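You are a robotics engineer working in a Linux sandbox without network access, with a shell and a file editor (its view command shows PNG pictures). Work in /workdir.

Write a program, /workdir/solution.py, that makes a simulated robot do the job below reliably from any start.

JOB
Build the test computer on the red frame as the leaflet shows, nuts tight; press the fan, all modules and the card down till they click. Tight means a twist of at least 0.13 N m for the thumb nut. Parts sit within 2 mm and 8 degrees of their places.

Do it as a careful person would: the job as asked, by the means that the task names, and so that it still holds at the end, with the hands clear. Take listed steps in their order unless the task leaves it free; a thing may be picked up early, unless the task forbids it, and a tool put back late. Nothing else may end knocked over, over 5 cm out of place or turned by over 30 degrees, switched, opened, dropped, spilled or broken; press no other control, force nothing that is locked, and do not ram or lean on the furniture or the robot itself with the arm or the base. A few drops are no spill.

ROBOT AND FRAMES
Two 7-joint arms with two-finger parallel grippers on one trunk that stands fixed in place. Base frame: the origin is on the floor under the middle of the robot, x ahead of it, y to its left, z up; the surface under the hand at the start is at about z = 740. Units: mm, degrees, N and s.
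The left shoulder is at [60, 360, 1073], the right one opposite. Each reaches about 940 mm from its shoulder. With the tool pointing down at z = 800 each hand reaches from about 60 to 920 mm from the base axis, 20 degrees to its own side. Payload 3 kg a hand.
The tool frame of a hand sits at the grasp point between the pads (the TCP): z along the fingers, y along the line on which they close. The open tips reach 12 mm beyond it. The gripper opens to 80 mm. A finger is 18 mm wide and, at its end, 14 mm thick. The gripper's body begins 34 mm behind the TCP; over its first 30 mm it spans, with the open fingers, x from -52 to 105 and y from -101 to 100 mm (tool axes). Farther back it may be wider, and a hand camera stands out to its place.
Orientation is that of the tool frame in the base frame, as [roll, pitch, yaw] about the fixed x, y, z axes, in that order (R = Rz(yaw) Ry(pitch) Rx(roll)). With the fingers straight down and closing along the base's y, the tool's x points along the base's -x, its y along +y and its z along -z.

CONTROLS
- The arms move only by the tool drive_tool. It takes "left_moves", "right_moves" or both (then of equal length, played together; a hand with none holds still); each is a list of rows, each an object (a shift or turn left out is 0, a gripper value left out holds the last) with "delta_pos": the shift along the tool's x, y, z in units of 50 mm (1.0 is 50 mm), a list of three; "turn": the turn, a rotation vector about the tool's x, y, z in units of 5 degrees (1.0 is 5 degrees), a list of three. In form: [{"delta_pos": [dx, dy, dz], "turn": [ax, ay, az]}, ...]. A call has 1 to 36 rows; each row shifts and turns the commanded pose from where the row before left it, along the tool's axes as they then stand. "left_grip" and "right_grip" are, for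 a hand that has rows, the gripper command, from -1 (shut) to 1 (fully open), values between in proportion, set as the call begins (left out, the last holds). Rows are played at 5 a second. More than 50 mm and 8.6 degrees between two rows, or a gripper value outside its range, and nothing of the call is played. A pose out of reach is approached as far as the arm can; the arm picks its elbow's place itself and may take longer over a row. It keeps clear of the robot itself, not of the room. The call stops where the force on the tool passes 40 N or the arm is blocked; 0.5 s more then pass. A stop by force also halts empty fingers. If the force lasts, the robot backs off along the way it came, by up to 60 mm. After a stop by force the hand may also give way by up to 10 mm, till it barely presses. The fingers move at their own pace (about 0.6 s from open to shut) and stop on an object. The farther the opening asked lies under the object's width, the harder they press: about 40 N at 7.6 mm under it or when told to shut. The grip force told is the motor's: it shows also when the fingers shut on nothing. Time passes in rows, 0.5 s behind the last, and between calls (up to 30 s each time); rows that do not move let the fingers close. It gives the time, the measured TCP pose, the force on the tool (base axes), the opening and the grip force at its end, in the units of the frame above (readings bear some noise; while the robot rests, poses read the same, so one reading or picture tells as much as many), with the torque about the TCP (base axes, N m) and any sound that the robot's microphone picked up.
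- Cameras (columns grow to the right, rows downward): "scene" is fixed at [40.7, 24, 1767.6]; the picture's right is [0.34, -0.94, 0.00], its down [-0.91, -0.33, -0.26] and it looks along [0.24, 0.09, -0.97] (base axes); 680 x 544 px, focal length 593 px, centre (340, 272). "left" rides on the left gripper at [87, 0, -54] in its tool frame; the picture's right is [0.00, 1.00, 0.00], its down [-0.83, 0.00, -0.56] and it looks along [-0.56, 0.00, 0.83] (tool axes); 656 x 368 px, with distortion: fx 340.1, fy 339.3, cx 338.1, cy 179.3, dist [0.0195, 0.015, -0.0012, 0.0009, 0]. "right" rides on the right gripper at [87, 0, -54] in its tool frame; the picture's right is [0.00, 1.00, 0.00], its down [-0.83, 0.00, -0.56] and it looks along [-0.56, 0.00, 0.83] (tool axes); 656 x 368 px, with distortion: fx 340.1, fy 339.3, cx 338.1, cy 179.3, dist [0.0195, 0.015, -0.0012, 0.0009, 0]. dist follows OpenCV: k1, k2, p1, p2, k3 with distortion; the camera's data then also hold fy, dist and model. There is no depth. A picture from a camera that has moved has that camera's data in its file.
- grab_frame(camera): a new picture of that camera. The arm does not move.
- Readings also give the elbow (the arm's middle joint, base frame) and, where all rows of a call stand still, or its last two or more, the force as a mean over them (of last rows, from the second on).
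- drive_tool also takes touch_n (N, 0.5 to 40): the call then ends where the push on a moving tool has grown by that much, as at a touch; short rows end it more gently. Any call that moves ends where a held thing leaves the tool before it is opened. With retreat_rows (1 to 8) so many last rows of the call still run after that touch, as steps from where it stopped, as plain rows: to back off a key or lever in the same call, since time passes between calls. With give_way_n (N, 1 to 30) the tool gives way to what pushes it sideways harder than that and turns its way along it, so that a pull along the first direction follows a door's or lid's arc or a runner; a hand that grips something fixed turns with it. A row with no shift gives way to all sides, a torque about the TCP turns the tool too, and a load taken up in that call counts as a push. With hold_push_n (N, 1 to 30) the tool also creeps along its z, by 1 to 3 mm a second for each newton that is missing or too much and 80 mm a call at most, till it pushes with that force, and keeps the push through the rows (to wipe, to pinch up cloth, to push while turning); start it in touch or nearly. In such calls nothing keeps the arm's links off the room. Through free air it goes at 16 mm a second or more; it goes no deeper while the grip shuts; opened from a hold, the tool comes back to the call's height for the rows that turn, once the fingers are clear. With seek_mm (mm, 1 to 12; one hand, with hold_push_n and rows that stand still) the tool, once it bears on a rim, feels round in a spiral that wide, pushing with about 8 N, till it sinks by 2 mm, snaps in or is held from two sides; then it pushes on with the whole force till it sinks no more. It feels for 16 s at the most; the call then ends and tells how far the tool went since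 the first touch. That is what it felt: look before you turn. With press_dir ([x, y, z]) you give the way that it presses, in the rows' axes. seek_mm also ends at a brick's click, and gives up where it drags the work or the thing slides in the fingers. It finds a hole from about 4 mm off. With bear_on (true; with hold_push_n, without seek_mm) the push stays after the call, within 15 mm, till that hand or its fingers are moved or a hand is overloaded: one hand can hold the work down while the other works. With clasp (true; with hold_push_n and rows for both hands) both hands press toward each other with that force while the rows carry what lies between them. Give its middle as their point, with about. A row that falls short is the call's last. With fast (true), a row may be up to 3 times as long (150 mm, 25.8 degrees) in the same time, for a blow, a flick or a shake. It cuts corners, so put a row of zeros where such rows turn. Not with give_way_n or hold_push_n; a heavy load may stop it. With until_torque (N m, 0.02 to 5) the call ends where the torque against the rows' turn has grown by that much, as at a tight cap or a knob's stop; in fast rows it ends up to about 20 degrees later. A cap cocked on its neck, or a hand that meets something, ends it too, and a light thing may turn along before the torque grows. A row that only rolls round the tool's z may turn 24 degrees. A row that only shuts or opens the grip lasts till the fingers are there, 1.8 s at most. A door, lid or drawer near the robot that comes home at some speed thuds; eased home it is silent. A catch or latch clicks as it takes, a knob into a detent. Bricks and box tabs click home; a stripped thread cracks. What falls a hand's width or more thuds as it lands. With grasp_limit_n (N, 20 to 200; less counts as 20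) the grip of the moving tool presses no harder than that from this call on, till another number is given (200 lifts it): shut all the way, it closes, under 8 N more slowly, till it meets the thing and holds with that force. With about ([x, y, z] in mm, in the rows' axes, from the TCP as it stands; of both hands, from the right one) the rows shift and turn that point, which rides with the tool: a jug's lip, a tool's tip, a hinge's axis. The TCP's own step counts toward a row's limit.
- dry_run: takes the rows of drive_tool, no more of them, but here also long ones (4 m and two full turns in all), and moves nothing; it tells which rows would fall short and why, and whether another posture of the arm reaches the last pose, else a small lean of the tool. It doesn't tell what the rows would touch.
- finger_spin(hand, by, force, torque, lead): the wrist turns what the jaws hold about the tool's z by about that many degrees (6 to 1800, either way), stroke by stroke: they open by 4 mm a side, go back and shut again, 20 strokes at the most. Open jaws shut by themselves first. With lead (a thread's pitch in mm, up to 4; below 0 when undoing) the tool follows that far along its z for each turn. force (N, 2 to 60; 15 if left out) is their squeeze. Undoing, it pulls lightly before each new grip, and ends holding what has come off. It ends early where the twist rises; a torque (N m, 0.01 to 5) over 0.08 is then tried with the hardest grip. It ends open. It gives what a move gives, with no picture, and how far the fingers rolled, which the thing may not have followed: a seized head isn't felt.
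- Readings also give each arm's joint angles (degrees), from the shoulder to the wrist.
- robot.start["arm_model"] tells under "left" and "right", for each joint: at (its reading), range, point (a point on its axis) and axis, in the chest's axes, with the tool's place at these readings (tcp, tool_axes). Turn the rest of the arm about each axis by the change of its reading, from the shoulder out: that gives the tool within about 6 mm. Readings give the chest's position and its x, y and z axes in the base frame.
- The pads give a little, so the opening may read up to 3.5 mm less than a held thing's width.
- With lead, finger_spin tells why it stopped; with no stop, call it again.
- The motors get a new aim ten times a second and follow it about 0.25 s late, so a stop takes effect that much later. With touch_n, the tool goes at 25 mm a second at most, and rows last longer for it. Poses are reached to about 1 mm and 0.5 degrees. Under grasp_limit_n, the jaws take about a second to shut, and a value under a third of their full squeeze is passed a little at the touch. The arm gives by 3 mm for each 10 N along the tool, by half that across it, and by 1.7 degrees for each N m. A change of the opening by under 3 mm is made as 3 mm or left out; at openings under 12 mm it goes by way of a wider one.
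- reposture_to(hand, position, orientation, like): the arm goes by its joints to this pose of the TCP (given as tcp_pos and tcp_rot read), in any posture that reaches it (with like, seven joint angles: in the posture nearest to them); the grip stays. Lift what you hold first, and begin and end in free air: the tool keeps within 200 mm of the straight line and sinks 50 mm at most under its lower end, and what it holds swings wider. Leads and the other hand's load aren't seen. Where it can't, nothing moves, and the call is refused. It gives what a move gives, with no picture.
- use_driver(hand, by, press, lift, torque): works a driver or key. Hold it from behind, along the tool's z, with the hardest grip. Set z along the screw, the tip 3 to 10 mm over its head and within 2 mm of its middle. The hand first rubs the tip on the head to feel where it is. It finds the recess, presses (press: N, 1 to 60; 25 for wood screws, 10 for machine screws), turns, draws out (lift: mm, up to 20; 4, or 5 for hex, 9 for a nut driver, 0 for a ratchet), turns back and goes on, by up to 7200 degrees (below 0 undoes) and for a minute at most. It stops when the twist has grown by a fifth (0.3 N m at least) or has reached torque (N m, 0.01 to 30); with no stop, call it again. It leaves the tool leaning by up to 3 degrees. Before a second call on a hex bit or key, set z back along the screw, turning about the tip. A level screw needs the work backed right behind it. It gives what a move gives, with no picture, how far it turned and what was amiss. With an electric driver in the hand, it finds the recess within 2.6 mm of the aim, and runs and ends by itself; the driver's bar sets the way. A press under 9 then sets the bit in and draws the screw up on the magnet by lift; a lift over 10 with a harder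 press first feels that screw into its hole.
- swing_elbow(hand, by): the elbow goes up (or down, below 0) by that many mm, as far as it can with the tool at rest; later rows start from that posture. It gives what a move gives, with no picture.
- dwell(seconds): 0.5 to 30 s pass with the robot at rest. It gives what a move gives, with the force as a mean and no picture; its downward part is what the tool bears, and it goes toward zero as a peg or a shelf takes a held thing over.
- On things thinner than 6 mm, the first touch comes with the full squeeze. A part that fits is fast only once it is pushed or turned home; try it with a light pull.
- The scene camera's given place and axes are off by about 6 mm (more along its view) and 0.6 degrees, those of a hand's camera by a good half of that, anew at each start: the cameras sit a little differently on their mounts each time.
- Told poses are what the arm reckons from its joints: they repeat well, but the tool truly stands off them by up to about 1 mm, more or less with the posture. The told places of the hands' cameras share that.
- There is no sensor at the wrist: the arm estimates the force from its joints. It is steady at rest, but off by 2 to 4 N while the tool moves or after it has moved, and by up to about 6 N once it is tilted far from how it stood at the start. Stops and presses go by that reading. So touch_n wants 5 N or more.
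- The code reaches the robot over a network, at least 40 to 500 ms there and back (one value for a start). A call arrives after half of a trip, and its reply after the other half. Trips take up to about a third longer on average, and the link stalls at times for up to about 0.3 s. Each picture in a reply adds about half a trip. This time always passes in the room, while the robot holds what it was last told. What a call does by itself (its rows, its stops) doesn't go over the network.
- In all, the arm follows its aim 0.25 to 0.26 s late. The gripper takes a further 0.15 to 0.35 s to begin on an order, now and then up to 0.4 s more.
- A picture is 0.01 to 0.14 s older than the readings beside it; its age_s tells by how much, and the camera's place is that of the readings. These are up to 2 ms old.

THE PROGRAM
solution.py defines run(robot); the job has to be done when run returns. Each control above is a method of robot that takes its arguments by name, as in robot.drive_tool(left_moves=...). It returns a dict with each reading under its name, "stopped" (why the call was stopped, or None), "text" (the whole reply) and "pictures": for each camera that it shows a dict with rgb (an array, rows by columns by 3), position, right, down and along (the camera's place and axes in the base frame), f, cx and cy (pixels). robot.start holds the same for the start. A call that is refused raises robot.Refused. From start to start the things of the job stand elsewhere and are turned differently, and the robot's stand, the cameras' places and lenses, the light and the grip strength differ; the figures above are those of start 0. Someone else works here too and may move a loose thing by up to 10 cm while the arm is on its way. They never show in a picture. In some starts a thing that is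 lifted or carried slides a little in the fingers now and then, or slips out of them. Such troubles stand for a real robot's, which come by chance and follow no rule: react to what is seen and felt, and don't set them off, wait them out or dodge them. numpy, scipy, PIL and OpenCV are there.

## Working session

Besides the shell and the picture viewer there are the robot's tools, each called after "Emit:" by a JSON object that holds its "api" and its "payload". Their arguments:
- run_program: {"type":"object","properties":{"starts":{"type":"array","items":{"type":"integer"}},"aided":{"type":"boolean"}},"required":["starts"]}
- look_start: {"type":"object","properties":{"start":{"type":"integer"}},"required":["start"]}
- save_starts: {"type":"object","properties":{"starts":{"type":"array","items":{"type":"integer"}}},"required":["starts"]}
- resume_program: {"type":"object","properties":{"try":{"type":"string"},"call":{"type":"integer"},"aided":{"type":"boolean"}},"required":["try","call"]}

Start 0 reads:
clock: 0.0
left_tcp_pos: [418.3, 339.2, 992.9]
left_tcp_rot: [-180.0, 0.0, 180.0]
left_force: [0.0, 0.0, 0.0]
left_ft_torque: [0.0, 0.0, 0.0]
left_finger_gap: 80.0
left_finger_force: 0.1
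left_joint angles: [-0.6, -27.4, 4.1, 158.7, 2.5, 48.6, 1.4]
left_elbow: [-11.9, 353.0, 1391.0]
right_tcp_pos: [541.1, -131.5, 1011.9]
right_tcp_rot: [-180.0, 0.0, -180.0]
right_force: [0.0, 0.0, 0.0]
right_ft_torque: [0.0, 0.0, 0.0]
right_finger_gap: 80.0
right_finger_force: 0.0
right_joint angles: [21.1, 1.3, 4.4, 126.2, -0.2, 52.5, 25.5]
right_elbow: [141.1, -322.1, 1387.0]
chest position: [0.0, 0.0, 1073.2]
chest axes: [[1.0, -0.0002, 0.0], [0.0002, 1.0, 0.0], [0.0, 0.0, 1.0]]
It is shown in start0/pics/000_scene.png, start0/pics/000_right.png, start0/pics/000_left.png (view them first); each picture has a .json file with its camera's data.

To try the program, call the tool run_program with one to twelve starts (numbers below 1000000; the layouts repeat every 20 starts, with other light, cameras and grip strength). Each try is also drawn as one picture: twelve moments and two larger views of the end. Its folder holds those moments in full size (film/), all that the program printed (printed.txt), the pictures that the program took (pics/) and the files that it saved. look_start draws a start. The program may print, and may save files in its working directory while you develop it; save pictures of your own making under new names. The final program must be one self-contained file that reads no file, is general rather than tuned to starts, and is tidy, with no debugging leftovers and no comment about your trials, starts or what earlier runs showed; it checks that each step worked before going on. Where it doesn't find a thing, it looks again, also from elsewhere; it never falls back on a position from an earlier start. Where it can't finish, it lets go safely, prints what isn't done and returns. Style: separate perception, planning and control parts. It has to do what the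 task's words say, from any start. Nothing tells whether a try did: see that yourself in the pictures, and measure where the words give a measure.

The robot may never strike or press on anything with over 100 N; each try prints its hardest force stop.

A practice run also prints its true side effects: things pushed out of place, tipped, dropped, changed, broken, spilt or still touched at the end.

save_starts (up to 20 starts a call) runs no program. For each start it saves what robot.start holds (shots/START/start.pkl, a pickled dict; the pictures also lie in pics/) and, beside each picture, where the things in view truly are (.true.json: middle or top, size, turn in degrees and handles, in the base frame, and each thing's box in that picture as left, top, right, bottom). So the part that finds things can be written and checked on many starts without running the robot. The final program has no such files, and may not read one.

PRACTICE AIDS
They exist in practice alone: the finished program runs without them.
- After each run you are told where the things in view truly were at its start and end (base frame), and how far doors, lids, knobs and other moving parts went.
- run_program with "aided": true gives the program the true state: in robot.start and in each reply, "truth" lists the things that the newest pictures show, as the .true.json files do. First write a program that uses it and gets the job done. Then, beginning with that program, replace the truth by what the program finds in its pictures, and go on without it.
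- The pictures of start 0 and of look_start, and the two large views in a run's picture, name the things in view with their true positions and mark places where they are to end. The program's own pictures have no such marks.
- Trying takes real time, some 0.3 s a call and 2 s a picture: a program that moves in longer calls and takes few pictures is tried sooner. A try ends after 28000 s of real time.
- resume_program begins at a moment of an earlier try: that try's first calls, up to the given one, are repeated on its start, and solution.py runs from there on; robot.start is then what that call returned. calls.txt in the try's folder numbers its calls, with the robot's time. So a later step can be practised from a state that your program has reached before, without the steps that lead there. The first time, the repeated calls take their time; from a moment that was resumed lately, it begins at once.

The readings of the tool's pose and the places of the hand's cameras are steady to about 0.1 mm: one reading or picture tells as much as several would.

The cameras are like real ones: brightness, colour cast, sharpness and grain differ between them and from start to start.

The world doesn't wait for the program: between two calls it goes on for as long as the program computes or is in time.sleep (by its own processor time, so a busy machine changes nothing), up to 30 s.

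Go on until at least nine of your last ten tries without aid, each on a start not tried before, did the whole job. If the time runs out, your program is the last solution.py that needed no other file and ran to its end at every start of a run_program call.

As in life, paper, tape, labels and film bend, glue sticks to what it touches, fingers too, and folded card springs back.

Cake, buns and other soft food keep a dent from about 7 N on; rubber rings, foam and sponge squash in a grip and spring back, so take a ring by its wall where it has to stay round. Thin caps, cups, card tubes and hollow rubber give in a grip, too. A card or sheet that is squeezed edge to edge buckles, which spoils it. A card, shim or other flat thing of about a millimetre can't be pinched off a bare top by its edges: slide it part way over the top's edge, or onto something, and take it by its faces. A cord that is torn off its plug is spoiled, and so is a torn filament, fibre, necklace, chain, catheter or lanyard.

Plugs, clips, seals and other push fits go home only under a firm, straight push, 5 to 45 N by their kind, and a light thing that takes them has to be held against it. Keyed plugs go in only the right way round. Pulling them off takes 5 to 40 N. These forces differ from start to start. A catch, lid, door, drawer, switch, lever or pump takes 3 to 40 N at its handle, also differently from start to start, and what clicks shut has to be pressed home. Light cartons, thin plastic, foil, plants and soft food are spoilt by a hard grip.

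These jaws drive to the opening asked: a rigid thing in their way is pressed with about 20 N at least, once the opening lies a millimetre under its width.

```bash
cd /workdir && ls -laR . | head -50 && cat start0/pics/*.json | head -200; nproc; free -g; python3 -V
```

```text
.:
total 16
drwxr-xr-x  4 agent agent 4096 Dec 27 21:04 .
drwxr-xr-x 22 root  root  4096 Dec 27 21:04 ..
drwxr-xr-x  2 agent agent 4096 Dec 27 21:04 pics
drwxr-xr-x  3 agent agent 4096 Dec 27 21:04 start0

./pics:
total 8
drwxr-xr-x 2 agent agent 4096 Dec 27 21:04 .
drwxr-xr-x 4 agent agent 4096 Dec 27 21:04 ..

./start0:
total 12
drwxr-xr-x 3 agent agent 4096 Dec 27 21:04 .
drwxr-xr-x 4 agent agent 4096 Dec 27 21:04 ..
drwxr-xr-x 2 agent agent 4096 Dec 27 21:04 pics

./start0/pics:
total 1272
drwxr-xr-x 2 agent agent   4096 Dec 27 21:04 .
drwxr-xr-x 3 agent agent   4096 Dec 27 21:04 ..
-rw-r--r-- 1 agent agent    271 Jan  1  1970 000_left.json
-rw-r--r-- 1 agent agent 368770 Jan  1  1970 000_left.png
-rw-r--r-- 1 agent agent    270 Jan  1  1970 000_right.json
-rw-r--r-- 1 agent agent 339737 Jan  1  1970 000_right.png
-rw-r--r-- 1 agent agent    193 Jan  1  1970 000_scene.json
-rw-r--r-- 1 agent agent 566194 Jan  1  1970 000_scene.png
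{"position": [330.9, 338.9, 1046.2], "right": [0.001, 1.0, -0.0007], "down": [0.8263, -0.0005, 0.5633], "along": [0.5633, -0.0011, -0.8263], "f": 340.1, "cx": 338.1, "cy": 179.3, "fy": 339.3, "dist": [0.0195, 0.015, -0.0012, 0.0009, 0], "model": "radial", "age_s": 0.076}{"position": [454.8, -131.4, 1065.2], "right": [0.0013, 1.0, -0.001], "down": [0.8262, -0.0006, 0.5635], "along": [0.5635, -0.0015, -0.8262], "f": 340.1, "cx": 338.1, "cy": 179.3, "fy": 339.3, "dist": [0.0195, 0.015, -0.0012, 0.0009, 0], "model": "radial", "age_s": 0.1}{"position": [40.7, 24.0, 1767.6], "right": [0.3381, -0.9411, 0.0], "down": [-0.9091, -0.3266, -0.2586], "along": [0.2434, 0.0874, -0.966], "f": 592.9, "cx": 340.0, "cy": 272.0, "age_s": 0.077}2
               total        used        free      shared  buff/cache   available
Mem:               3           0           3           0           0           3
Swap:              0           0           0
Python 3.13.15
```

View /workdir/start0/pics/000_scene.png

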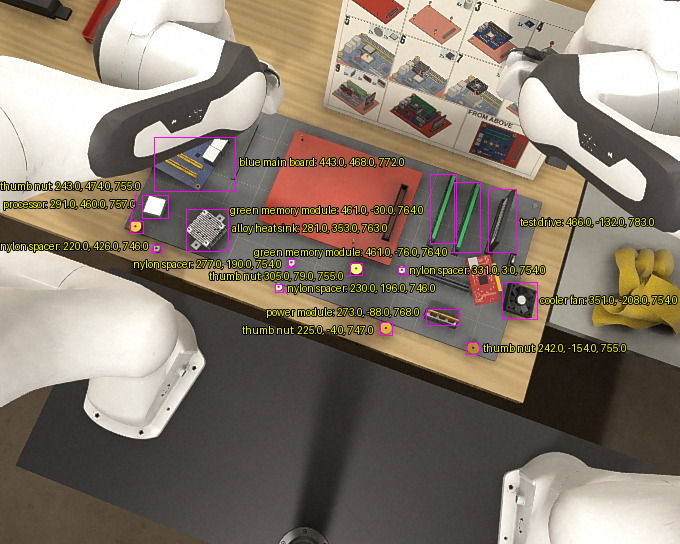

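View /workdir/start0/pics/000_right.png

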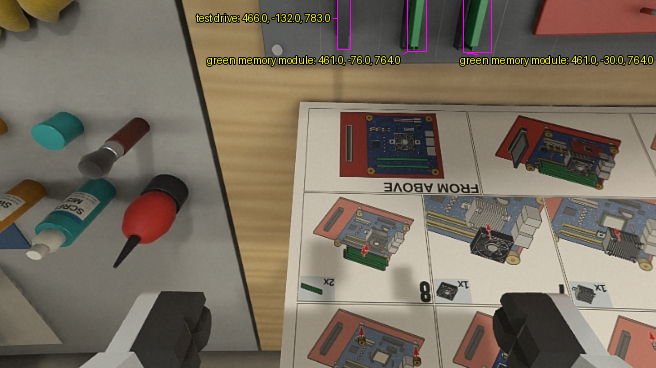

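View /workdir/start0/pics/000_left.png

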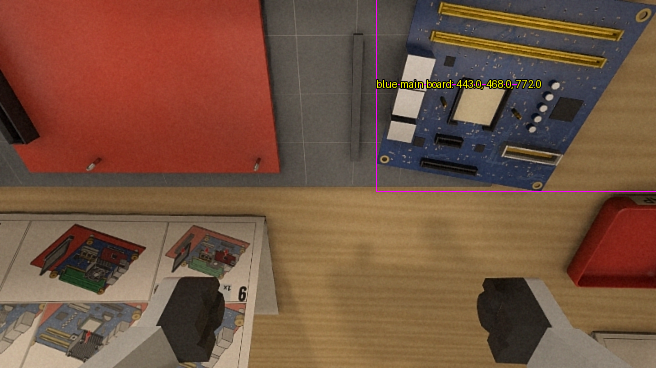

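Emit:
{"api": "save_starts", "payload": {"starts": [0,1,2,3,4,5,6,7,8,9,10,11,12,13,14,15,16,17,18,19]}}

```text
shots/0: start.pkl, pics/000_scene.true.json, pics/000_right.true.json, pics/000_left.true.json
shots/1: start.pkl, pics/000_scene.true.json, pics/000_right.true.json, pics/000_left.true.json
shots/2: start.pkl, pics/000_scene.true.json, pics/000_right.true.json, pics/000_left.true.json
shots/3: start.pkl, pics/000_scene.true.json, pics/000_right.true.json, pics/000_left.true.json
shots/4: start.pkl, pics/000_scene.true.json, pics/000_right.true.json, pics/000_left.true.json
shots/5: start.pkl, pics/000_scene.true.json, pics/000_right.true.json, pics/000_left.true.json
shots/6: start.pkl, pics/000_scene.true.json, pics/000_right.true.json, pics/000_left.true.json
shots/7: start.pkl, pics/000_scene.true.json, pics/000_right.true.json, pics/000_left.true.json
shots/8: start.pkl, pics/000_scene.true.json, pics/000_right.true.json, pics/000_left.true.json
shots/9: start.pkl, pics/000_scene.true.json, pics/000_right.true.json, pics/000_left.true.json
shots/10: start.pkl, pics/000_scene.true.json, pics/000_right.true.json, pics/000_left.true.json
shots/11: start.pkl, pics/000_scene.true.json, pics/000_right.true.json, pics/000_left.true.json
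shots/12: start.pkl, pics/000_scene.true.json, pics/000_right.true.json, pics/000_left.true.json
shots/13: start.pkl, pics/000_scene.true.json, pics/000_right.true.json, pics/000_left.true.json
shots/14: start.pkl, pics/000_scene.true.json, pics/000_right.true.json, pics/000_left.true.json
shots/15: start.pkl, pics/000_scene.true.json, pics/000_right.true.json, pics/000_left.true.json
shots/16: start.pkl, pics/000_scene.true.json, pics/000_right.true.json, pics/000_left.true.json
shots/17: start.pkl, pics/000_scene.true.json, pics/000_right.true.json, pics/000_left.true.json
shots/18: start.pkl, pics/000_scene.true.json, pics/000_right.true.json, pics/000_left.true.json
shots/19: start.pkl, pics/000_scene.true.json, pics/000_right.true.json, pics/000_left.true.json
```

```bash
cd /workdir && ls -R shots/0; python3 -c "
import json,pickle
t=json.load(open('shots/0/pics/000_scene.true.json'))
print(type(t))
for x in (t if isinstance(t,list) else t.items()): print(x)
s=pickle.load(open('shots/0/start.pkl','rb'))
for k,v in s.items():
    if k=='pictures': print({kk:list(vv.keys()) for kk,vv in v.items()})
    else: print(k,v)
"; pip list 2>/dev/null
```

```text
shots/0:
pics
start.pkl

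shots/0/pics:
000_left.json
000_left.png
000_left.true.json
000_right.json
000_right.png
000_right.true.json
000_scene.json
000_scene.png
000_scene.true.json
<class 'dict'>
('time_s', 0.0)
('things', [{'name': 'nylon spacer', 'centre': [277.0, 190.0, 754.0], 'size': [12.0, 12.0, 12.0], 'yaw': -158.0, 'tilt': 0, 'foot_top_z': [748.0, 760.0], 'box': [288, 259, 295, 267]}, {'name': 'nylon spacer', 'centre': [220.0, 426.0, 746.0], 'size': [12.0, 12.0, 12.0], 'yaw': -26.0, 'tilt': 0, 'foot_top_z': [740.0, 752.0], 'box': [153, 245, 162, 253]}, {'name': 'nylon spacer', 'centre': [230.0, 196.0, 746.0], 'size': [12.0, 12.0, 12.0], 'yaw': 102.0, 'tilt': 0, 'foot_top_z': [740.0, 752.0], 'box': [275, 284, 283, 292]}, {'name': 'nylon spacer', 'centre': [331.0, 3.0, 754.0], 'size': [12.0, 12.0, 12.0], 'yaw': 88.0, 'tilt': 0, 'foot_top_z': [748.0, 760.0], 'box': [398, 267, 405, 275]}, {'name': 'blue main board', 'centre': [443.0, 468.0, 772.0], 'size': [170.0, 170.0, 30.0], 'yaw': 82.0, 'tilt': 5, 'foot_top_z': [748.0, 796.0], 'box': [154, 137, 235, 191]}, {'name': 'processor', 'centre': [291.0, 460.0, 757.0], 'size': [38.0, 38.0, 5.0], 'yaw': -85.0, 'tilt': 0, 'foot_top_z': [755.0, 760.0], 'box': [142, 195, 168, 218]}, {'name': 'alloy heat sink', 'centre': [281.0, 353.0, 763.0], 'size': [78.0, 50.0, 31.0], 'yaw': -19.0, 'tilt': 0, 'foot_top_z': [748.0, 779.0], 'box': [186, 209, 228, 251]}, {'name': 'test drive', 'centre': [466.0, -132.0, 783.0], 'size': [7.0, 100.0, 70.0], 'yaw': -90.0, 'tilt': 0, 'foot_top_z': [748.0, 818.0], 'box': [488, 189, 516, 252]}, {'name': 'thumb nut', 'centre': [243.0, 474.0, 755.0], 'size': [20.0, 20.0, 15.0], 'yaw': 38.0, 'tilt': 0, 'foot_top_z': [748.0, 763.0], 'box': [130, 221, 143, 233]}, {'name': 'thumb nut', 'centre': [242.0, -154.0, 755.0], 'size': [20.0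, 20.0, 15.0], 'yaw': 40.0, 'tilt': 0, 'foot_top_z': [748.0, 763.0], 'box': [466, 342, 479, 354]}, {'name': 'thumb nut', 'centre': [305.0, 79.0, 755.0], 'size': [20.0, 20.0, 15.0], 'yaw': 171.0, 'tilt': 0, 'foot_top_z': [748.0, 763.0], 'box': [350, 263, 362, 275]}, {'name': 'thumb nut', 'centre': [225.0, -4.0, 747.0], 'size': [20.0, 20.0, 15.0], 'yaw': -32.0, 'tilt': 0, 'foot_top_z': [740.0, 755.0], 'box': [380, 322, 392, 335]}, {'name': 'cooler fan', 'centre': [351.0, -208.0, 754.0], 'size': [50.0, 50.0, 15.0], 'yaw': 4.0, 'tilt': 14, 'foot_top_z': [740.0, 768.0], 'box': [502, 282, 537, 319]}, {'name': 'green memory module', 'centre': [461.0, -30.0, 764.0], 'size': [133.0, 6.0, 32.0], 'yaw': 0.0, 'tilt': 0, 'foot_top_z': [748.0, 780.0], 'box': [430, 174, 456, 243]}, {'name': 'green memory module', 'centre': [461.0, -76.0, 764.0], 'size': [133.0, 6.0, 32.0], 'yaw': 0.0, 'tilt': 0, 'foot_top_z': [748.0, 780.0], 'box': [454, 182, 480, 252]}, {'name': 'power module', 'centre': [273.0, -88.0, 768.0], 'size': [52.0, 10.0, 41.0], 'yaw': -90.0, 'tilt': 0, 'foot_top_z': [748.0, 789.0], 'box': [426, 309, 459, 325]}])
stopped None
text clock: 0.0
left_tcp_pos: [418.3, 339.2, 992.9]
left_tcp_rot: [-180.0, 0.0, 180.0]
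left_force: [0.0, 0.0, 0.0]
left_ft_torque: [0.0, 0.0, 0.0]
left_finger_gap: 80.0
left_finger_force: 0.1
left_joint angles: [-0.6, -27.4, 4.1, 158.7, 2.5, 48.6, 1.4]
left_elbow: [-11.9, 353.0, 1391.0]
right_tcp_pos: [541.1, -131.5, 1011.9]
right_tcp_rot: [-180.0, 0.0, -180.0]
right_force: [0.0, 0.0, 0.0]
right_ft_torque: [0.0, 0.0, 0.0]
right_finger_gap: 80.0
right_finger_force: 0.0
right_joint angles: [21.1, 1.3, 4.4, 126.2, -0.2, 52.5, 25.5]
right_elbow: [141.1, -322.1, 1387.0]
chest position: [0.0, 0.0, 1073.2]
chest axes: [[1.0, -0.0002, 0.0], [0.0002, 1.0, 0.0], [0.0, 0.0, 1.0]]
clock 0.0
left_tcp_pos [418.3, 339.2, 992.9]
left_tcp_rot [-180.0, 0.0, 180.0]
left_force [0.0, 0.0, 0.0]
left_ft_torque [0.0, 0.0, 0.0]
left_finger_gap 80.0
left_finger_force 0.1
left_joint angles [-0.6, -27.4, 4.1, 158.7, 2.5, 48.6, 1.4]
left_elbow [-11.9, 353.0, 1391.0]
right_tcp_pos [541.1, -131.5, 1011.9]
right_tcp_rot [-180.0, 0.0, -180.0]
right_force [0.0, 0.0, 0.0]
right_ft_torque [0.0, 0.0, 0.0]
right_finger_gap 80.0
right_finger_force 0.0
right_joint angles [21.1, 1.3, 4.4, 126.2, -0.2, 52.5, 25.5]
right_elbow [141.1, -322.1, 1387.0]
chest position [0.0, 0.0, 1073.2]
chest axes [[1.0, -0.0002, 0.0], [0.0002, 1.0, 0.0], [0.0, 0.0, 1.0]]
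{'scene': ['position', 'right', 'down', 'along', 'f', 'cx', 'cy', 'age_s', 'rgb'], 'right': ['position', 'right', 'down', 'along', 'f', 'cx', 'cy', 'fy', 'dist', 'model', 'age_s', 'rgb'], 'left': ['position', 'right', 'down', 'along', 'f', 'cx', 'cy', 'fy', 'dist', 'model', 'age_s', 'rgb']}
arm_model {'left': {'at': [-0.57, -27.4, 4.07, 158.71, 2.5, 48.63, 1.4], 'range': [[-164.0, 164.0], [-99.0, 99.0], [-164.0, 164.0], [6.0, 174.0], [-164.0, 164.0], [-33.0, 179.0], [-209.0, 119.0]], 'point': [[60.0, 360.0, 0.0], [60.0, 360.0, 0.0], [-85.4, 358.6, 280.6], [-12.3, 353.4, 318.4], [330.3, 341.5, 126.6], [330.3, 341.5, 126.6], [418.3, 339.3, 19.7]], 'axis': [[0.0, 0.0, -1.0], [-0.0099, 1.0, 0.0], [0.4601, 0.0046, -0.8878], [0.0531, 0.9981, 0.0327], [-0.7505, 0.0183, 0.6606], [0.0244, 0.9997, 0.0], [-0.0005, 0.0001, 1.0]], 'slides': [False, False, False, False, False, False, False], 'tcp': [418.3, 339.3, -80.3], 'tool_axes': [[-1.0, -0.0001, -0.0005], [-0.0001, 1.0, -0.0001], [0.0005, -0.0001, -1.0]]}, 'right': {'at': [21.06, 1.32, 4.38, 126.2, -0.15, 52.46, 25.54], 'range': [[-164.0, 164.0], [-99.0, 99.0], [-164.0, 164.0], [6.0, 174.0], [-164.0, 164.0], [-33.0, 179.0], [-209.0, 119.0]], 'point': [[60.0, -360.0, 0.0], [60.0, -360.0, 0.0], [66.8, -357.4, 315.9], [141.3, -321.9, 314.0], [461.5, -169.2, 145.6], [461.5, -169.2, 145.6], [541.0, -131.3, 38.6]], 'axis': [[0.0, 0.0, 1.0], [-0.3594, 0.9332, 0.0], [0.0215, 0.0083, 0.9997], [-0.4296, 0.903, 0.0018], [0.7158, 0.3418, -0.609], [-0.4311, 0.9023, -0.0004], [0.0005, -0.0002, -1.0]], 'slides': [False, False, False, False, False, False, False], 'tcp': [541.0, -131.3, -61.4], 'tool_axes': [[-1.0, 0.0, -0.0005], [0.0, 1.0, -0.0002], [0.0005, -0.0002, -1.0]]}}
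```

```bash
cd /workdir && python3 -c "
from PIL import Image
for k in range(2):
    W=Image.new('RGB',(680*3,544*2))
    for i in range(6):
        W.paste(Image.open(f'shots/{k*6+i}/pics/000_scene.png'),((i%3)*680,(i//3)*544))
    W.save(f'/tmp/m{k}.png')
"
python3 -c "
import json,pickle,numpy as np
for i in range(20):
    s=pickle.load(open(f'/workdir/shots/{i}/start.pkl','rb'))
    p=s['pictures']
    print(i,s['left_tcp_pos'],s['right_tcp_pos'],s['chest position'],p['scene']['position'],p['scene']['along'],p['scene']['f'],p['scene']['rgb'].shape,p['left']['f'],p['left']['rgb'].shape,p['left'].get('dist'))
"; python3 -c "import cv2,scipy,numpy;print(cv2.__version__,scipy.__version__,numpy.__version__)"
```

```text
0 [418.3, 339.2, 992.9] [541.1, -131.5, 1011.9] [0.0, 0.0, 1073.2] [  40.7   24.  1767.6] [ 0.2434  0.0874 -0.966 ] 592.9 (544, 680, 3) 340.1 (368, 656, 3) [ 0.0195  0.015  -0.0012  0.0009  0.    ]
1 [584.5, 260.3, 997.5] [496.6, -275.3, 1044.2] [-0.1, 0.1, 1073.1] [  85.7  781.6 1071.8] [ 0.489  -0.8442 -0.2193] 747.3 (544, 680, 3) 340.1 (368, 656, 3) [ 0.0195  0.015  -0.0012  0.0009  0.    ]
2 [555.5, 293.0, 1038.8] [620.1, -155.0, 1030.7] [0.0, -0.2, 1073.2] [  59.4  879.1 1115.3] [ 0.4424 -0.8512 -0.2823] 747.3 (544, 680, 3) 340.1 (368, 656, 3) [ 0.0195  0.015  -0.0012  0.0009  0.    ]
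3 [545.6, 247.2, 1015.1] [620.3, -240.1, 987.6] [-0.0, -0.0, 1072.9] [  27.5 -120.  1801.3] [ 0.3166  0.1828 -0.9308] 678.2 (544, 680, 3) 340.1 (368, 656, 3) [ 0.0195  0.015  -0.0012  0.0009  0.    ]
4 [498.0, 466.8, 1022.8] [482.4, -51.3, 1006.9] [0.0, 0.1, 1073.2] [ 109.8 -620.5 1211. ] [ 0.3908  0.8155 -0.4268] 634.0 (544, 680, 3) 340.1 (368, 656, 3) [ 0.0195  0.015  -0.0012  0.0009  0.    ]
5 [487.9, 182.1, 1062.8] [566.0, -270.3, 1017.4] [-0.1, 0.2, 1072.9] [ 144.6 -720.8 1207.1] [ 0.34    0.8455 -0.4118] 677.1 (544, 680, 3) 340.1 (368, 656, 3) [ 0.0195  0.015  -0.0012  0.0009  0.    ]
6 [584.6, 218.2, 1062.7] [578.6, -332.0, 1023.8] [0.1, 0.0, 1073.1] [ 121.8  826.6 1230.8] [ 0.3664 -0.8294 -0.4218] 704.5 (544, 680, 3) 340.1 (368, 656, 3) [ 0.0195  0.015  -0.0012  0.0009  0.    ]
7 [575.0, 115.2, 1074.4] [427.6, -323.9, 1018.0] [-0.2, 0.1, 1073.0] [ 214.2  895.7 1275.3] [ 0.1922 -0.857  -0.4782] 683.4 (544, 680, 3) 340.1 (368, 656, 3) [ 0.0195  0.015  -0.0012  0.0009  0.    ]
8 [661.3, 161.1, 1073.9] [473.5, -373.0, 1093.8] [-0.0, 0.1, 1072.7] [  150.1 -1174.7  1198.1] [ 0.2656  0.9226 -0.2798] 747.3 (544, 680, 3) 340.1 (368, 656, 3) [ 0.0195  0.015  -0.0012  0.0009  0.    ]
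9 [623.2, 219.1, 998.7] [506.6, -216.1, 1070.6] [0.2, 0.1, 1072.9] [  72.9 -641.4 1170.2] [ 0.5044  0.7787 -0.3732] 676.3 (544, 680, 3) 340.1 (368, 656, 3) [ 0.0195  0.015  -0.0012  0.0009  0.    ]
10 [518.2, 165.3, 1025.5] [599.7, -315.9, 1015.0] [0.1, 0.1, 1073.1] [ 146.1 -842.1 1189. ] [ 0.3558  0.8482 -0.3924] 679.7 (544, 680, 3) 340.1 (368, 656, 3) [ 0.0195  0.015  -0.0012  0.0009  0.    ]
11 [437.8, 290.3, 1062.5] [642.4, -182.6, 1011.0] [0.0, -0.2, 1073.0] [-320.1 -388.9 1147.4] [ 0.7809  0.5364 -0.3201] 695.0 (544, 680, 3) 340.1 (368, 656, 3) [ 0.0195  0.015  -0.0012  0.0009  0.    ]
12 [482.7, 46.2, 1038.4] [466.8, -511.8, 1040.7] [-0.1, -0.1, 1072.9] [  72.  -903.7 1229.6] [ 0.4123  0.8238 -0.389 ] 747.3 (544, 680, 3) 340.1 (368, 656, 3) [ 0.0195  0.015  -0.0012  0.0009  0.    ]
13 [605.7, 215.2, 1083.7] [567.5, -332.0, 1015.2] [-0.0, -0.2, 1073.0] [  39.2 -798.2 1202.1] [ 0.4783  0.7849 -0.3939] 698.8 (544, 680, 3) 340.1 (368, 656, 3) [ 0.0195  0.015  -0.0012  0.0009  0.    ]
14 [498.8, 273.2, 1007.3] [594.0, -224.1, 1047.1] [0.0, -0.0, 1073.0] [ 214.  -765.5 1192.7] [ 0.2175  0.8904 -0.3998] 670.7 (544, 680, 3) 340.1 (368, 656, 3) [ 0.0195  0.015  -0.0012  0.0009  0.    ]
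15 [601.0, 249.8, 1014.1] [517.4, -191.4, 1034.5] [-0.3, 0.0, 1072.7] [ 169.7  124.3 1796.5] [ 0.1429 -0.0572 -0.9881] 674.6 (544, 680, 3) 340.1 (368, 656, 3) [ 0.0195  0.015  -0.0012  0.0009  0.    ]
16 [477.3, 208.6, 1047.6] [539.2, -143.6, 1006.1] [-0.1, 0.2, 1072.8] [ 152.6  953.6 1063.4] [ 0.276  -0.9256 -0.259 ] 747.3 (544, 680, 3) 340.1 (368, 656, 3) [ 0.0195  0.015  -0.0012  0.0009  0.    ]
17 [530.9, 383.1, 1068.8] [694.1, -359.7, 979.6] [-0.1, -0.0, 1073.0] [ 144.4  926.8 1214.8] [ 0.2577 -0.8796 -0.3999] 721.4 (544, 680, 3) 340.1 (368, 656, 3) [ 0.0195  0.015  -0.0012  0.0009  0.    ]
18 [516.0, 246.1, 1069.2] [575.8, -196.6, 1064.5] [0.1, -0.0, 1073.0] [ 425.9 1030.4 1158.5] [ 0.079 -0.933 -0.351] 707.8 (544, 680, 3) 340.1 (368, 656, 3) [ 0.0195  0.015  -0.0012  0.0009  0.    ]
19 [477.7, 80.9, 1057.4] [517.6, -306.3, 1031.2] [-0.1, -0.1, 1073.0] [ 205.2  770.5 1108.8] [ 0.3284 -0.881  -0.3405] 737.2 (544, 680, 3) 340.1 (368, 656, 3) [ 0.0195  0.015  -0.0012  0.0009  0.    ]
4.12.0 1.16.1 2.3.5
```

View /tmp/m0.png

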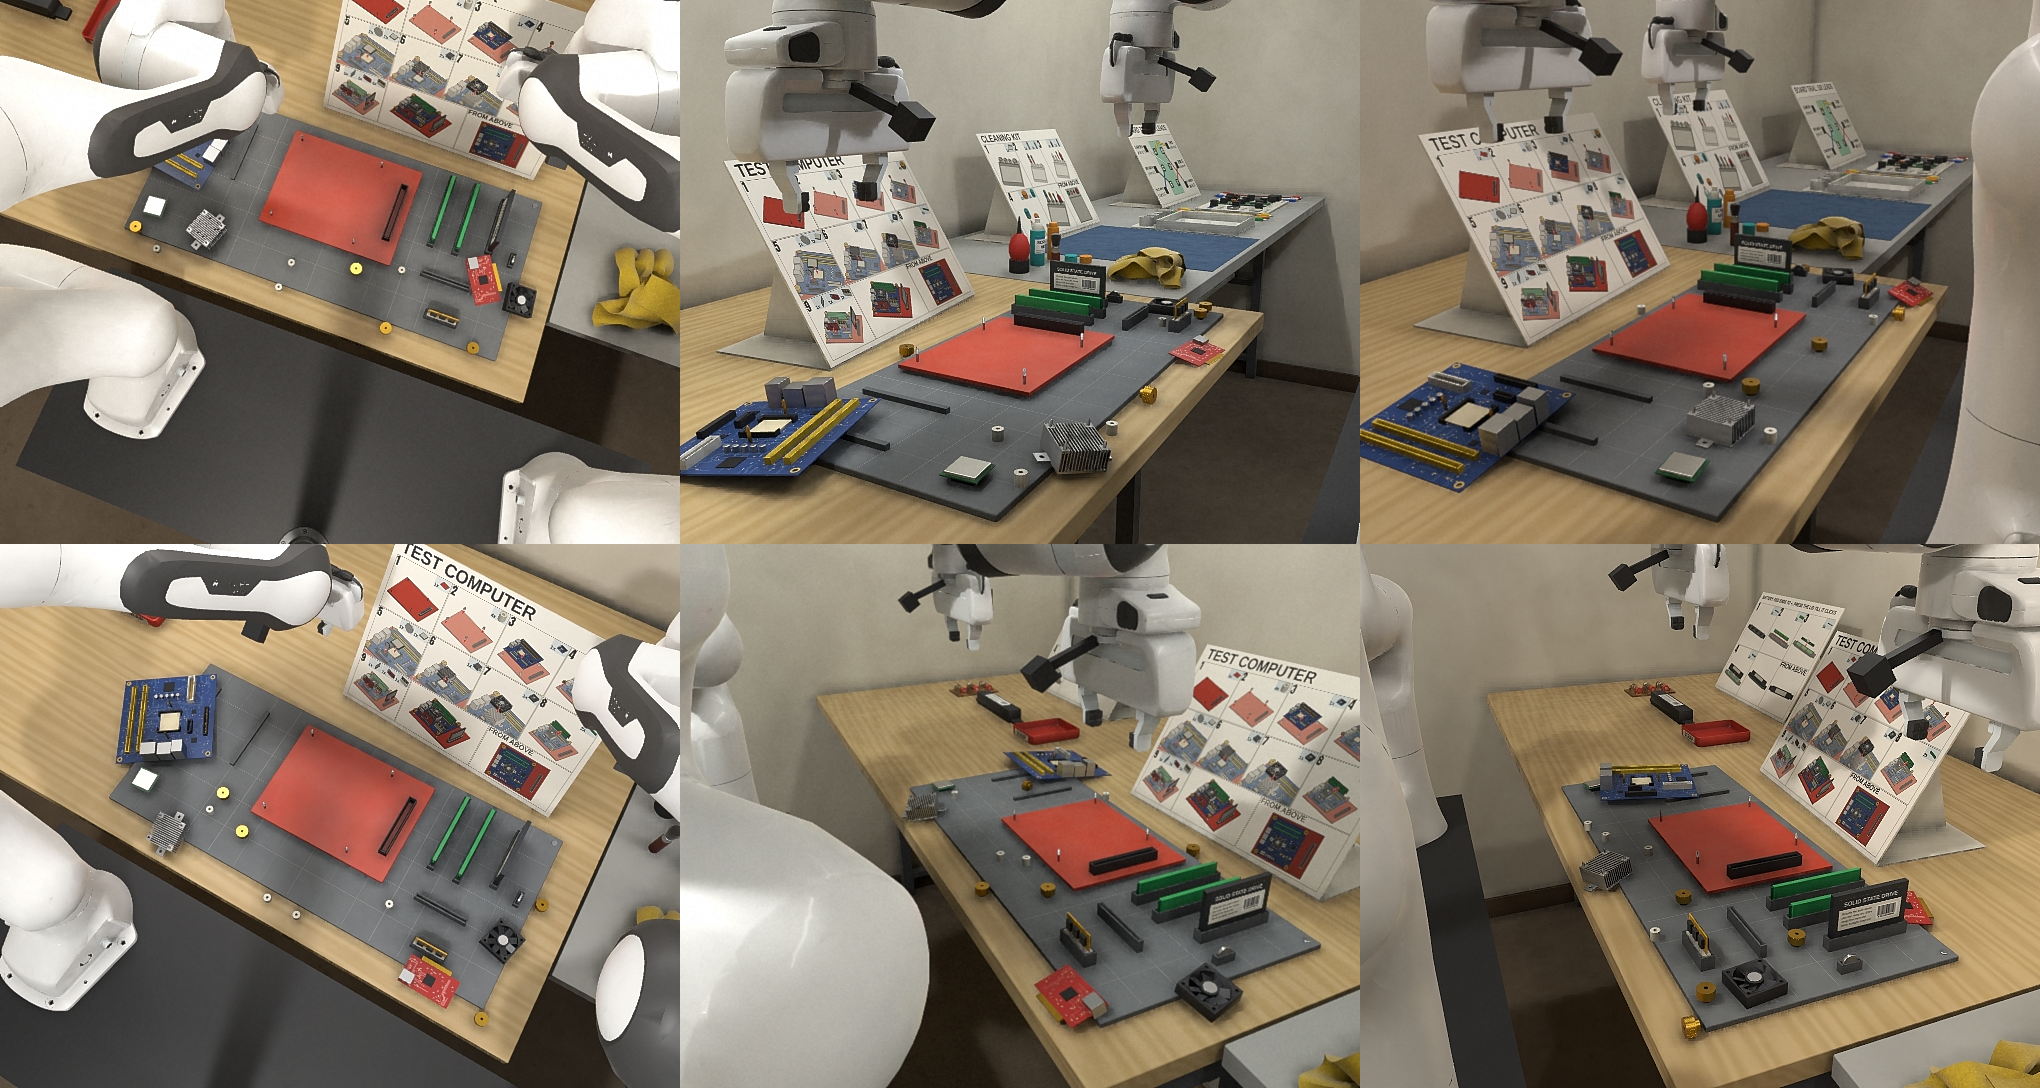

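```bash
cd /workdir && python3 -c "
import json
from collections import defaultdict
D=defaultdict(list)
for i in range(20):
    seen=set()
    for c in ['scene','left','right']:
        t=json.load(open(f'shots/{i}/pics/000_{c}.true.json'))
        for x in t['things']:
            key=(x['name'],tuple(x['centre']))
            if key in seen: continue
            seen.add(key)
            D[x['name']].append((i,[int(v) for v in x['centre']],int(x['yaw']),x['tilt'],[int(v) for v in x['foot_top_z']],x['size'],[k for k in x if k not in('name','centre','size','yaw','tilt','foot_top_z','box')]))
for n,l in D.items():
    print(n,l[0][5],len(l))
    if n in('nylon spacer','thumb nut'):
        print('  tilted:',[(a[0],a[1],a[3]) for a in l if a[3]>0])
        import numpy as np
        c=np.array([a[1] for a in l]); print(c.min(0),c.max(0))
    else:
        print('  '+' | '.join(f'{a[0]}:{a[1][0]},{a[1][1]},{a[1][2]} y{a[2]} t{a[3]}' for a in l))
"

```

```text
nylon spacer [12.0, 12.0, 12.0] 80
  tilted: [(9, [428, 66, 746], 90)]
[ 220 -282  746] [693 426 754]
blue main board [170.0, 170.0, 30.0] 20
  0:443,468,772 y82 t5 | 1:661,294,768 y105 t8 | 2:588,384,766 y0 t8 | 3:410,450,766 y31 t6 | 4:696,480,765 y89 t7 | 5:483,388,772 y-14 t1 | 6:549,252,770 y-90 t0 | 7:425,366,769 y-93 t9 | 8:513,275,770 y176 t0 | 9:705,448,765 y94 t7 | 10:498,304,770 y93 t5 | 11:494,444,770 y-178 t4 | 12:487,246,770 y2 t4 | 13:453,340,763 y84 t5 | 14:515,339,770 y2 t0 | 15:501,437,769 y-170 t7 | 16:485,402,770 y-4 t0 | 17:449,302,770 y-90 t0 | 18:606,418,772 y98 t5 | 19:499,202,770 y-90 t0
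processor [38.0, 38.0, 5.0] 20
  0:291,460,757 y-85 t0 | 1:441,260,757 y-85 t0 | 2:341,360,757 y-85 t0 | 3:291,410,757 y-85 t0 | 4:441,460,757 y-85 t0 | 5:391,410,758 y-85 t4 | 6:391,310,757 y-85 t0 | 7:291,360,757 y-85 t0 | 8:341,310,757 y-85 t0 | 9:491,410,757 y-85 t0 | 10:341,310,757 y-85 t0 | 11:341,460,757 y-85 t0 | 12:291,260,757 y-85 t0 | 13:341,260,757 y-85 t0 | 14:341,410,757 y-85 t0 | 15:291,410,757 y-85 t0 | 16:291,410,757 y-85 t0 | 17:291,360,757 y-85 t0 | 18:441,410,757 y-85 t0 | 19:341,260,757 y-85 t0
alloy heat sink [78.0, 50.0, 31.0] 20
  0:281,353,763 y-19 t0 | 1:375,175,762 y49 t11 | 2:346,272,763 y-93 t0 | 3:231,320,763 y-177 t11 | 4:375,374,762 y-23 t10 | 5:325,81,762 y28 t10 | 6:355,85,763 y25 t0 | 7:283,245,763 y2 t0 | 8:346,222,763 y-93 t0 | 9:565,411,763 y-104 t0 | 10:346,222,763 y-93 t0 | 11:295,103,763 y-140 t0 | 12:310,188,763 y-7 t0 | 13:306,191,763 y14 t0 | 14:346,322,763 y-93 t0 | 15:281,305,763 y-102 t0 | 16:296,322,763 y-93 t0 | 17:264,260,763 y-81 t0 | 18:396,332,763 y-162 t0 | 19:317,183,763 y148 t0
test drive [7.0, 100.0, 70.0] 20
  0:466,-132,783 y-90 t0 | 1:616,-332,783 y-90 t0 | 2:516,-232,783 y-90 t0 | 3:466,-182,783 y-90 t0 | 4:616,-132,783 y-90 t0 | 5:566,-182,783 y-90 t0 | 6:566,-282,783 y-90 t0 | 7:466,-232,783 y-90 t0 | 8:516,-282,783 y-90 t0 | 9:666,-182,783 y-90 t0 | 10:516,-282,783 y-90 t0 | 11:516,-132,783 y-90 t0 | 12:466,-332,783 y-90 t0 | 13:516,-332,783 y-90 t0 | 14:516,-182,783 y-90 t0 | 15:466,-182,783 y-90 t0 | 16:466,-182,783 y-90 t0 | 17:466,-232,783 y-90 t0 | 18:616,-182,783 y-90 t0 | 19:516,-332,783 y-90 t0
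thumb nut [20.0, 20.0, 15.0] 80
  tilted: [(1, [370, -7, 749], 90), (2, [272, -160, 749], 90), (4, [583, 382, 757], 90), (5, [323, -245, 749], 90), (6, [322, -294, 749], 90), (7, [566, -20, 749], 90), (7, [561, -313, 747], 180), (8, [273, 67, 749], 90), (8, [465, -371, 749], 90), (9, [421, 174, 749], 50), (11, [268, -210, 749], 90), (14, [273, 37, 749], 90), (14, [271, 179, 749], 90), (16, [223, 222, 749], 90), (16, [215, -173, 749], 90)]
[ 215 -390  747] [711 474 757]
cooler fan [50.0, 50.0, 15.0] 20
  0:351,-208,754 y4 t14 | 1:471,-366,755 y-86 t0 | 2:400,-279,755 y19 t0 | 3:342,-230,755 y-105 t0 | 4:512,-214,753 y14 t11 | 5:406,-214,755 y97 t0 | 6:637,-345,757 y-5 t15 | 7:321,-266,755 y-86 t0 | 8:371,-316,755 y-86 t0 | 9:429,-250,754 y-13 t13 | 10:337,-365,753 y-15 t11 | 11:352,-214,753 y-71 t10 | 12:349,-349,755 y169 t0 | 13:404,-387,755 y-86 t0 | 14:371,-216,755 y-86 t0 | 15:333,-214,755 y61 t0 | 16:337,-248,755 y113 t0 | 17:275,-316,753 y144 t9 | 18:469,-240,755 y26 t0 | 19:375,-408,754 y174 t14
green memory module [133.0, 6.0, 32.0] 40
  0:461,-30,764 y0 t0 | 0:461,-76,764 y0 t0 | 1:611,-230,764 y0 t0 | 1:611,-276,764 y0 t0 | 2:511,-130,764 y0 t0 | 2:511,-176,764 y0 t0 | 3:461,-80,764 y0 t0 | 3:461,-126,764 y0 t0 | 4:611,-30,764 y0 t0 | 4:611,-76,764 y0 t0 | 5:561,-80,764 y0 t1 | 5:561,-126,764 y0 t0 | 6:561,-180,764 y0 t0 | 6:561,-226,764 y0 t0 | 7:461,-130,764 y0 t0 | 7:461,-176,764 y0 t0 | 8:511,-180,764 y0 t0 | 8:511,-226,764 y0 t0 | 9:661,-80,764 y0 t0 | 9:661,-126,764 y0 t0 | 10:511,-180,764 y0 t0 | 10:511,-226,764 y0 t0 | 11:511,-30,764 y0 t0 | 11:511,-76,764 y0 t0 | 12:461,-230,764 y0 t0 | 12:461,-276,764 y0 t0 | 13:511,-230,764 y0 t0 | 13:511,-276,764 y0 t0 | 14:511,-80,764 y0 t0 | 14:511,-126,764 y0 t0 | 15:461,-80,764 y0 t0 | 15:461,-126,764 y0 t0 | 16:461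,-80,764 y0 t0 | 16:461,-126,764 y0 t0 | 17:461,-130,764 y0 t0 | 17:461,-176,764 y0 t0 | 18:611,-80,764 y0 t0 | 18:611,-126,764 y0 t0 | 19:511,-230,764 y0 t0 | 19:511,-276,764 y0 t0
power module [52.0, 10.0, 41.0] 1
  0:273,-88,768 y-90 t0
clock cell [20.0, 3.0, 20.0] 19
  1:566,-375,758 y0 t2 | 2:466,-275,758 y0 t2 | 3:416,-225,758 y0 t2 | 4:566,-175,758 y0 t1 | 5:516,-225,758 y0 t2 | 6:516,-325,758 y0 t2 | 7:416,-275,758 y0 t1 | 8:466,-325,758 y0 t2 | 9:616,-225,758 y0 t2 | 10:466,-325,758 y0 t2 | 11:466,-175,758 y0 t2 | 12:416,-375,758 y0 t1 | 13:466,-375,758 y0 t2 | 14:466,-225,758 y0 t2 | 15:416,-225,758 y0 t2 | 16:416,-225,758 y0 t2 | 17:416,-275,758 y0 t2 | 18:566,-225,758 y0 t2 | 19:466,-375,758 y0 t2
```

```bash
cd /workdir && python3 -c "
from PIL import Image
W=Image.new('RGB',(680*3,400*3))
for k,i in enumerate([6,7,8,9,10,11,12,13,15]):
    W.paste(Image.open(f'shots/{i}/pics/000_scene.png').crop((0,144,680,544)) if i!=15 else Image.open(f'shots/{i}/pics/000_scene.png').crop((0,50,680,450)),((k%3)*680,(k//3)*400))
W.save(f'/tmp/m1.png')
"

```

```text
(no output)
```

View /tmp/m1.png

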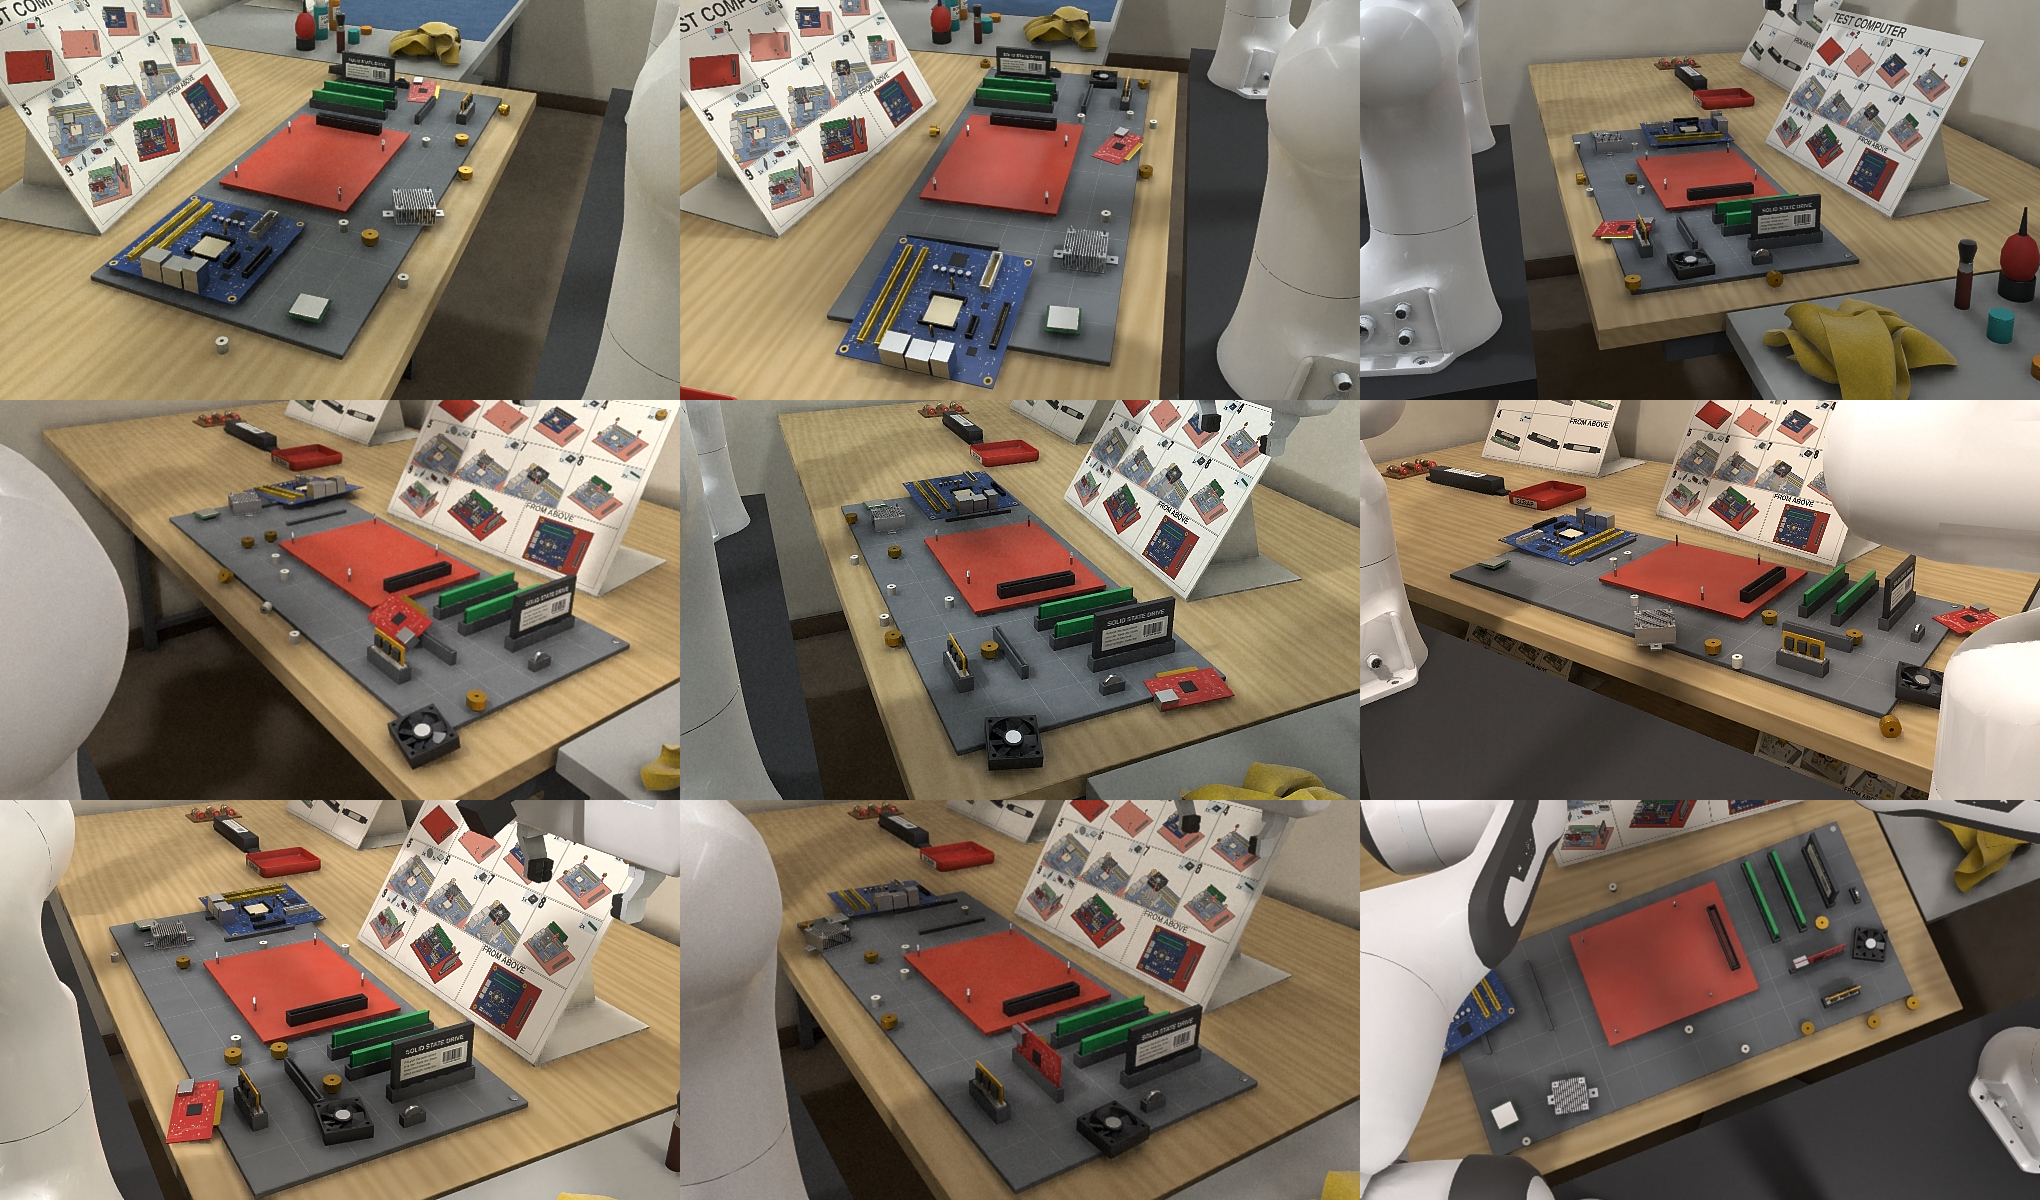

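```bash
mkdir -p /workdir/dev && cd /workdir && cat > dev/geo.py <<'EOF'
import numpy as np, cv2, json, pickle
from PIL import Image
def load_pic(path):
    d=json.load(open(path[:-4]+'.json'))
    d['rgb']=np.array(Image.open(path).convert('RGB'))
    return d
class Cam:
    def __init__(s,d):
        s.rgb=d.get('rgb'); s.p=np.array(d['position'],float)
        R=np.array([d['right'],d['down'],d['along']],float)
        u,_,vt=np.linalg.svd(R); s.R=u@vt
        s.K=np.array([[d['f'],0,d['cx']],[0,d.get('fy',d['f']),d['cy']],[0,0,1.]])
        s.dist=np.array(d.get('dist',[0]*5),float)
    def proj(s,P):
        P=np.asarray(P,float); q=(P-s.p)@s.R.T
        x=q[...,0]/q[...,2]; y=q[...,1]/q[...,2]; r2=x*x+y*y
        k1,k2,p1,p2,k3=s.dist; g=1+k1*r2+k2*r2*r2
        xd=x*g+2*p1*x*y+p2*(r2+2*x*x); yd=y*g+p1*(r2+2*y*y)+2*p2*x*y
        return np.stack([s.K[0,0]*xd+s.K[0,2],s.K[1,1]*yd+s.K[1,2]],-1)
    def ray(s,uv):
        uv=np.asarray(uv,float); n=cv2.undistortPoints(uv.reshape(-1,1,2),s.K,s.dist).reshape(-1,2)
        d=np.c_[n,np.ones(len(n))]@s.R
        return d.reshape(uv.shape[:-1]+(3,))
    def onz(s,uv,z):
        d=s.ray(uv); return s.p+d*((z-s.p[2])/d[...,2])[...,None]
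def tri(cams,uvs):
    A=np.zeros((3,3));b=np.zeros(3)
    for c,uv in zip(cams,uvs):
        d=c.ray(uv);d/=np.linalg.norm(d);M=np.eye(3)-np.outer(d,d);A+=M;b+=M@c.p
    return np.linalg.solve(A,b)
EOF
python3 -c "
import sys;sys.path.insert(0,'dev')
from geo import *
c=Cam(load_pic('start0/pics/000_right.png'));print(c.onz([[300,101],[655,108]],740))
c=Cam(load_pic('start0/pics/000_left.png'));print(c.onz([[265,216],[0,212],[277,313]],740)); print(c.onz([[280,172],[30,172]],752))
c=Cam(load_pic('shots/0/pics/000_scene.png'));print(c.onz([[294,131],[420,169],[390,263],[260,217]],752));print(c.onz([[123,226],[497,362],[543,203]],748))
c=Cam(load_pic('shots/1/pics/000_scene.png'));print(c.onz([[157,370],[290,300]],740))
c2=Cam(load_pic('shots/2/pics/000_scene.png'))
print(tri([c],[[40,163]]) if 0 else '')
d=c.ray([41,163]);y=c.onz([157,370],740)[1];print(c.p+d*(y-c.p[1])/d[1])
"

```

```text
[[ 581.72627685 -169.94781476  740.        ]
 [ 591.91137122  180.38154456  740.        ]]
[[591.98157382 252.44695356 740.        ]
 [584.8613635  -44.65656736 740.        ]
 [780.51234297 247.44827361 740.        ]]
[[522.30561624 278.56399274 752.        ]
 [522.73019564  27.01755366 752.        ]]
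[[527.28402527 291.35258281 752.        ]
 [533.50954655  42.93186963 752.        ]
 [342.29525236  37.73237878 752.        ]
 [344.83687882 287.81645462 752.        ]]
[[ 245.68380674  516.80862878  748.        ]
 [ 238.39917584 -190.38818465  748.        ]
 [ 547.23124814 -190.40226123  748.        ]]
[[ 741.65555961  115.97689486  740.        ]
 [ 789.58300842 -260.49083029  740.        ]]

[929.65600406 115.97689486 995.46407783]
```

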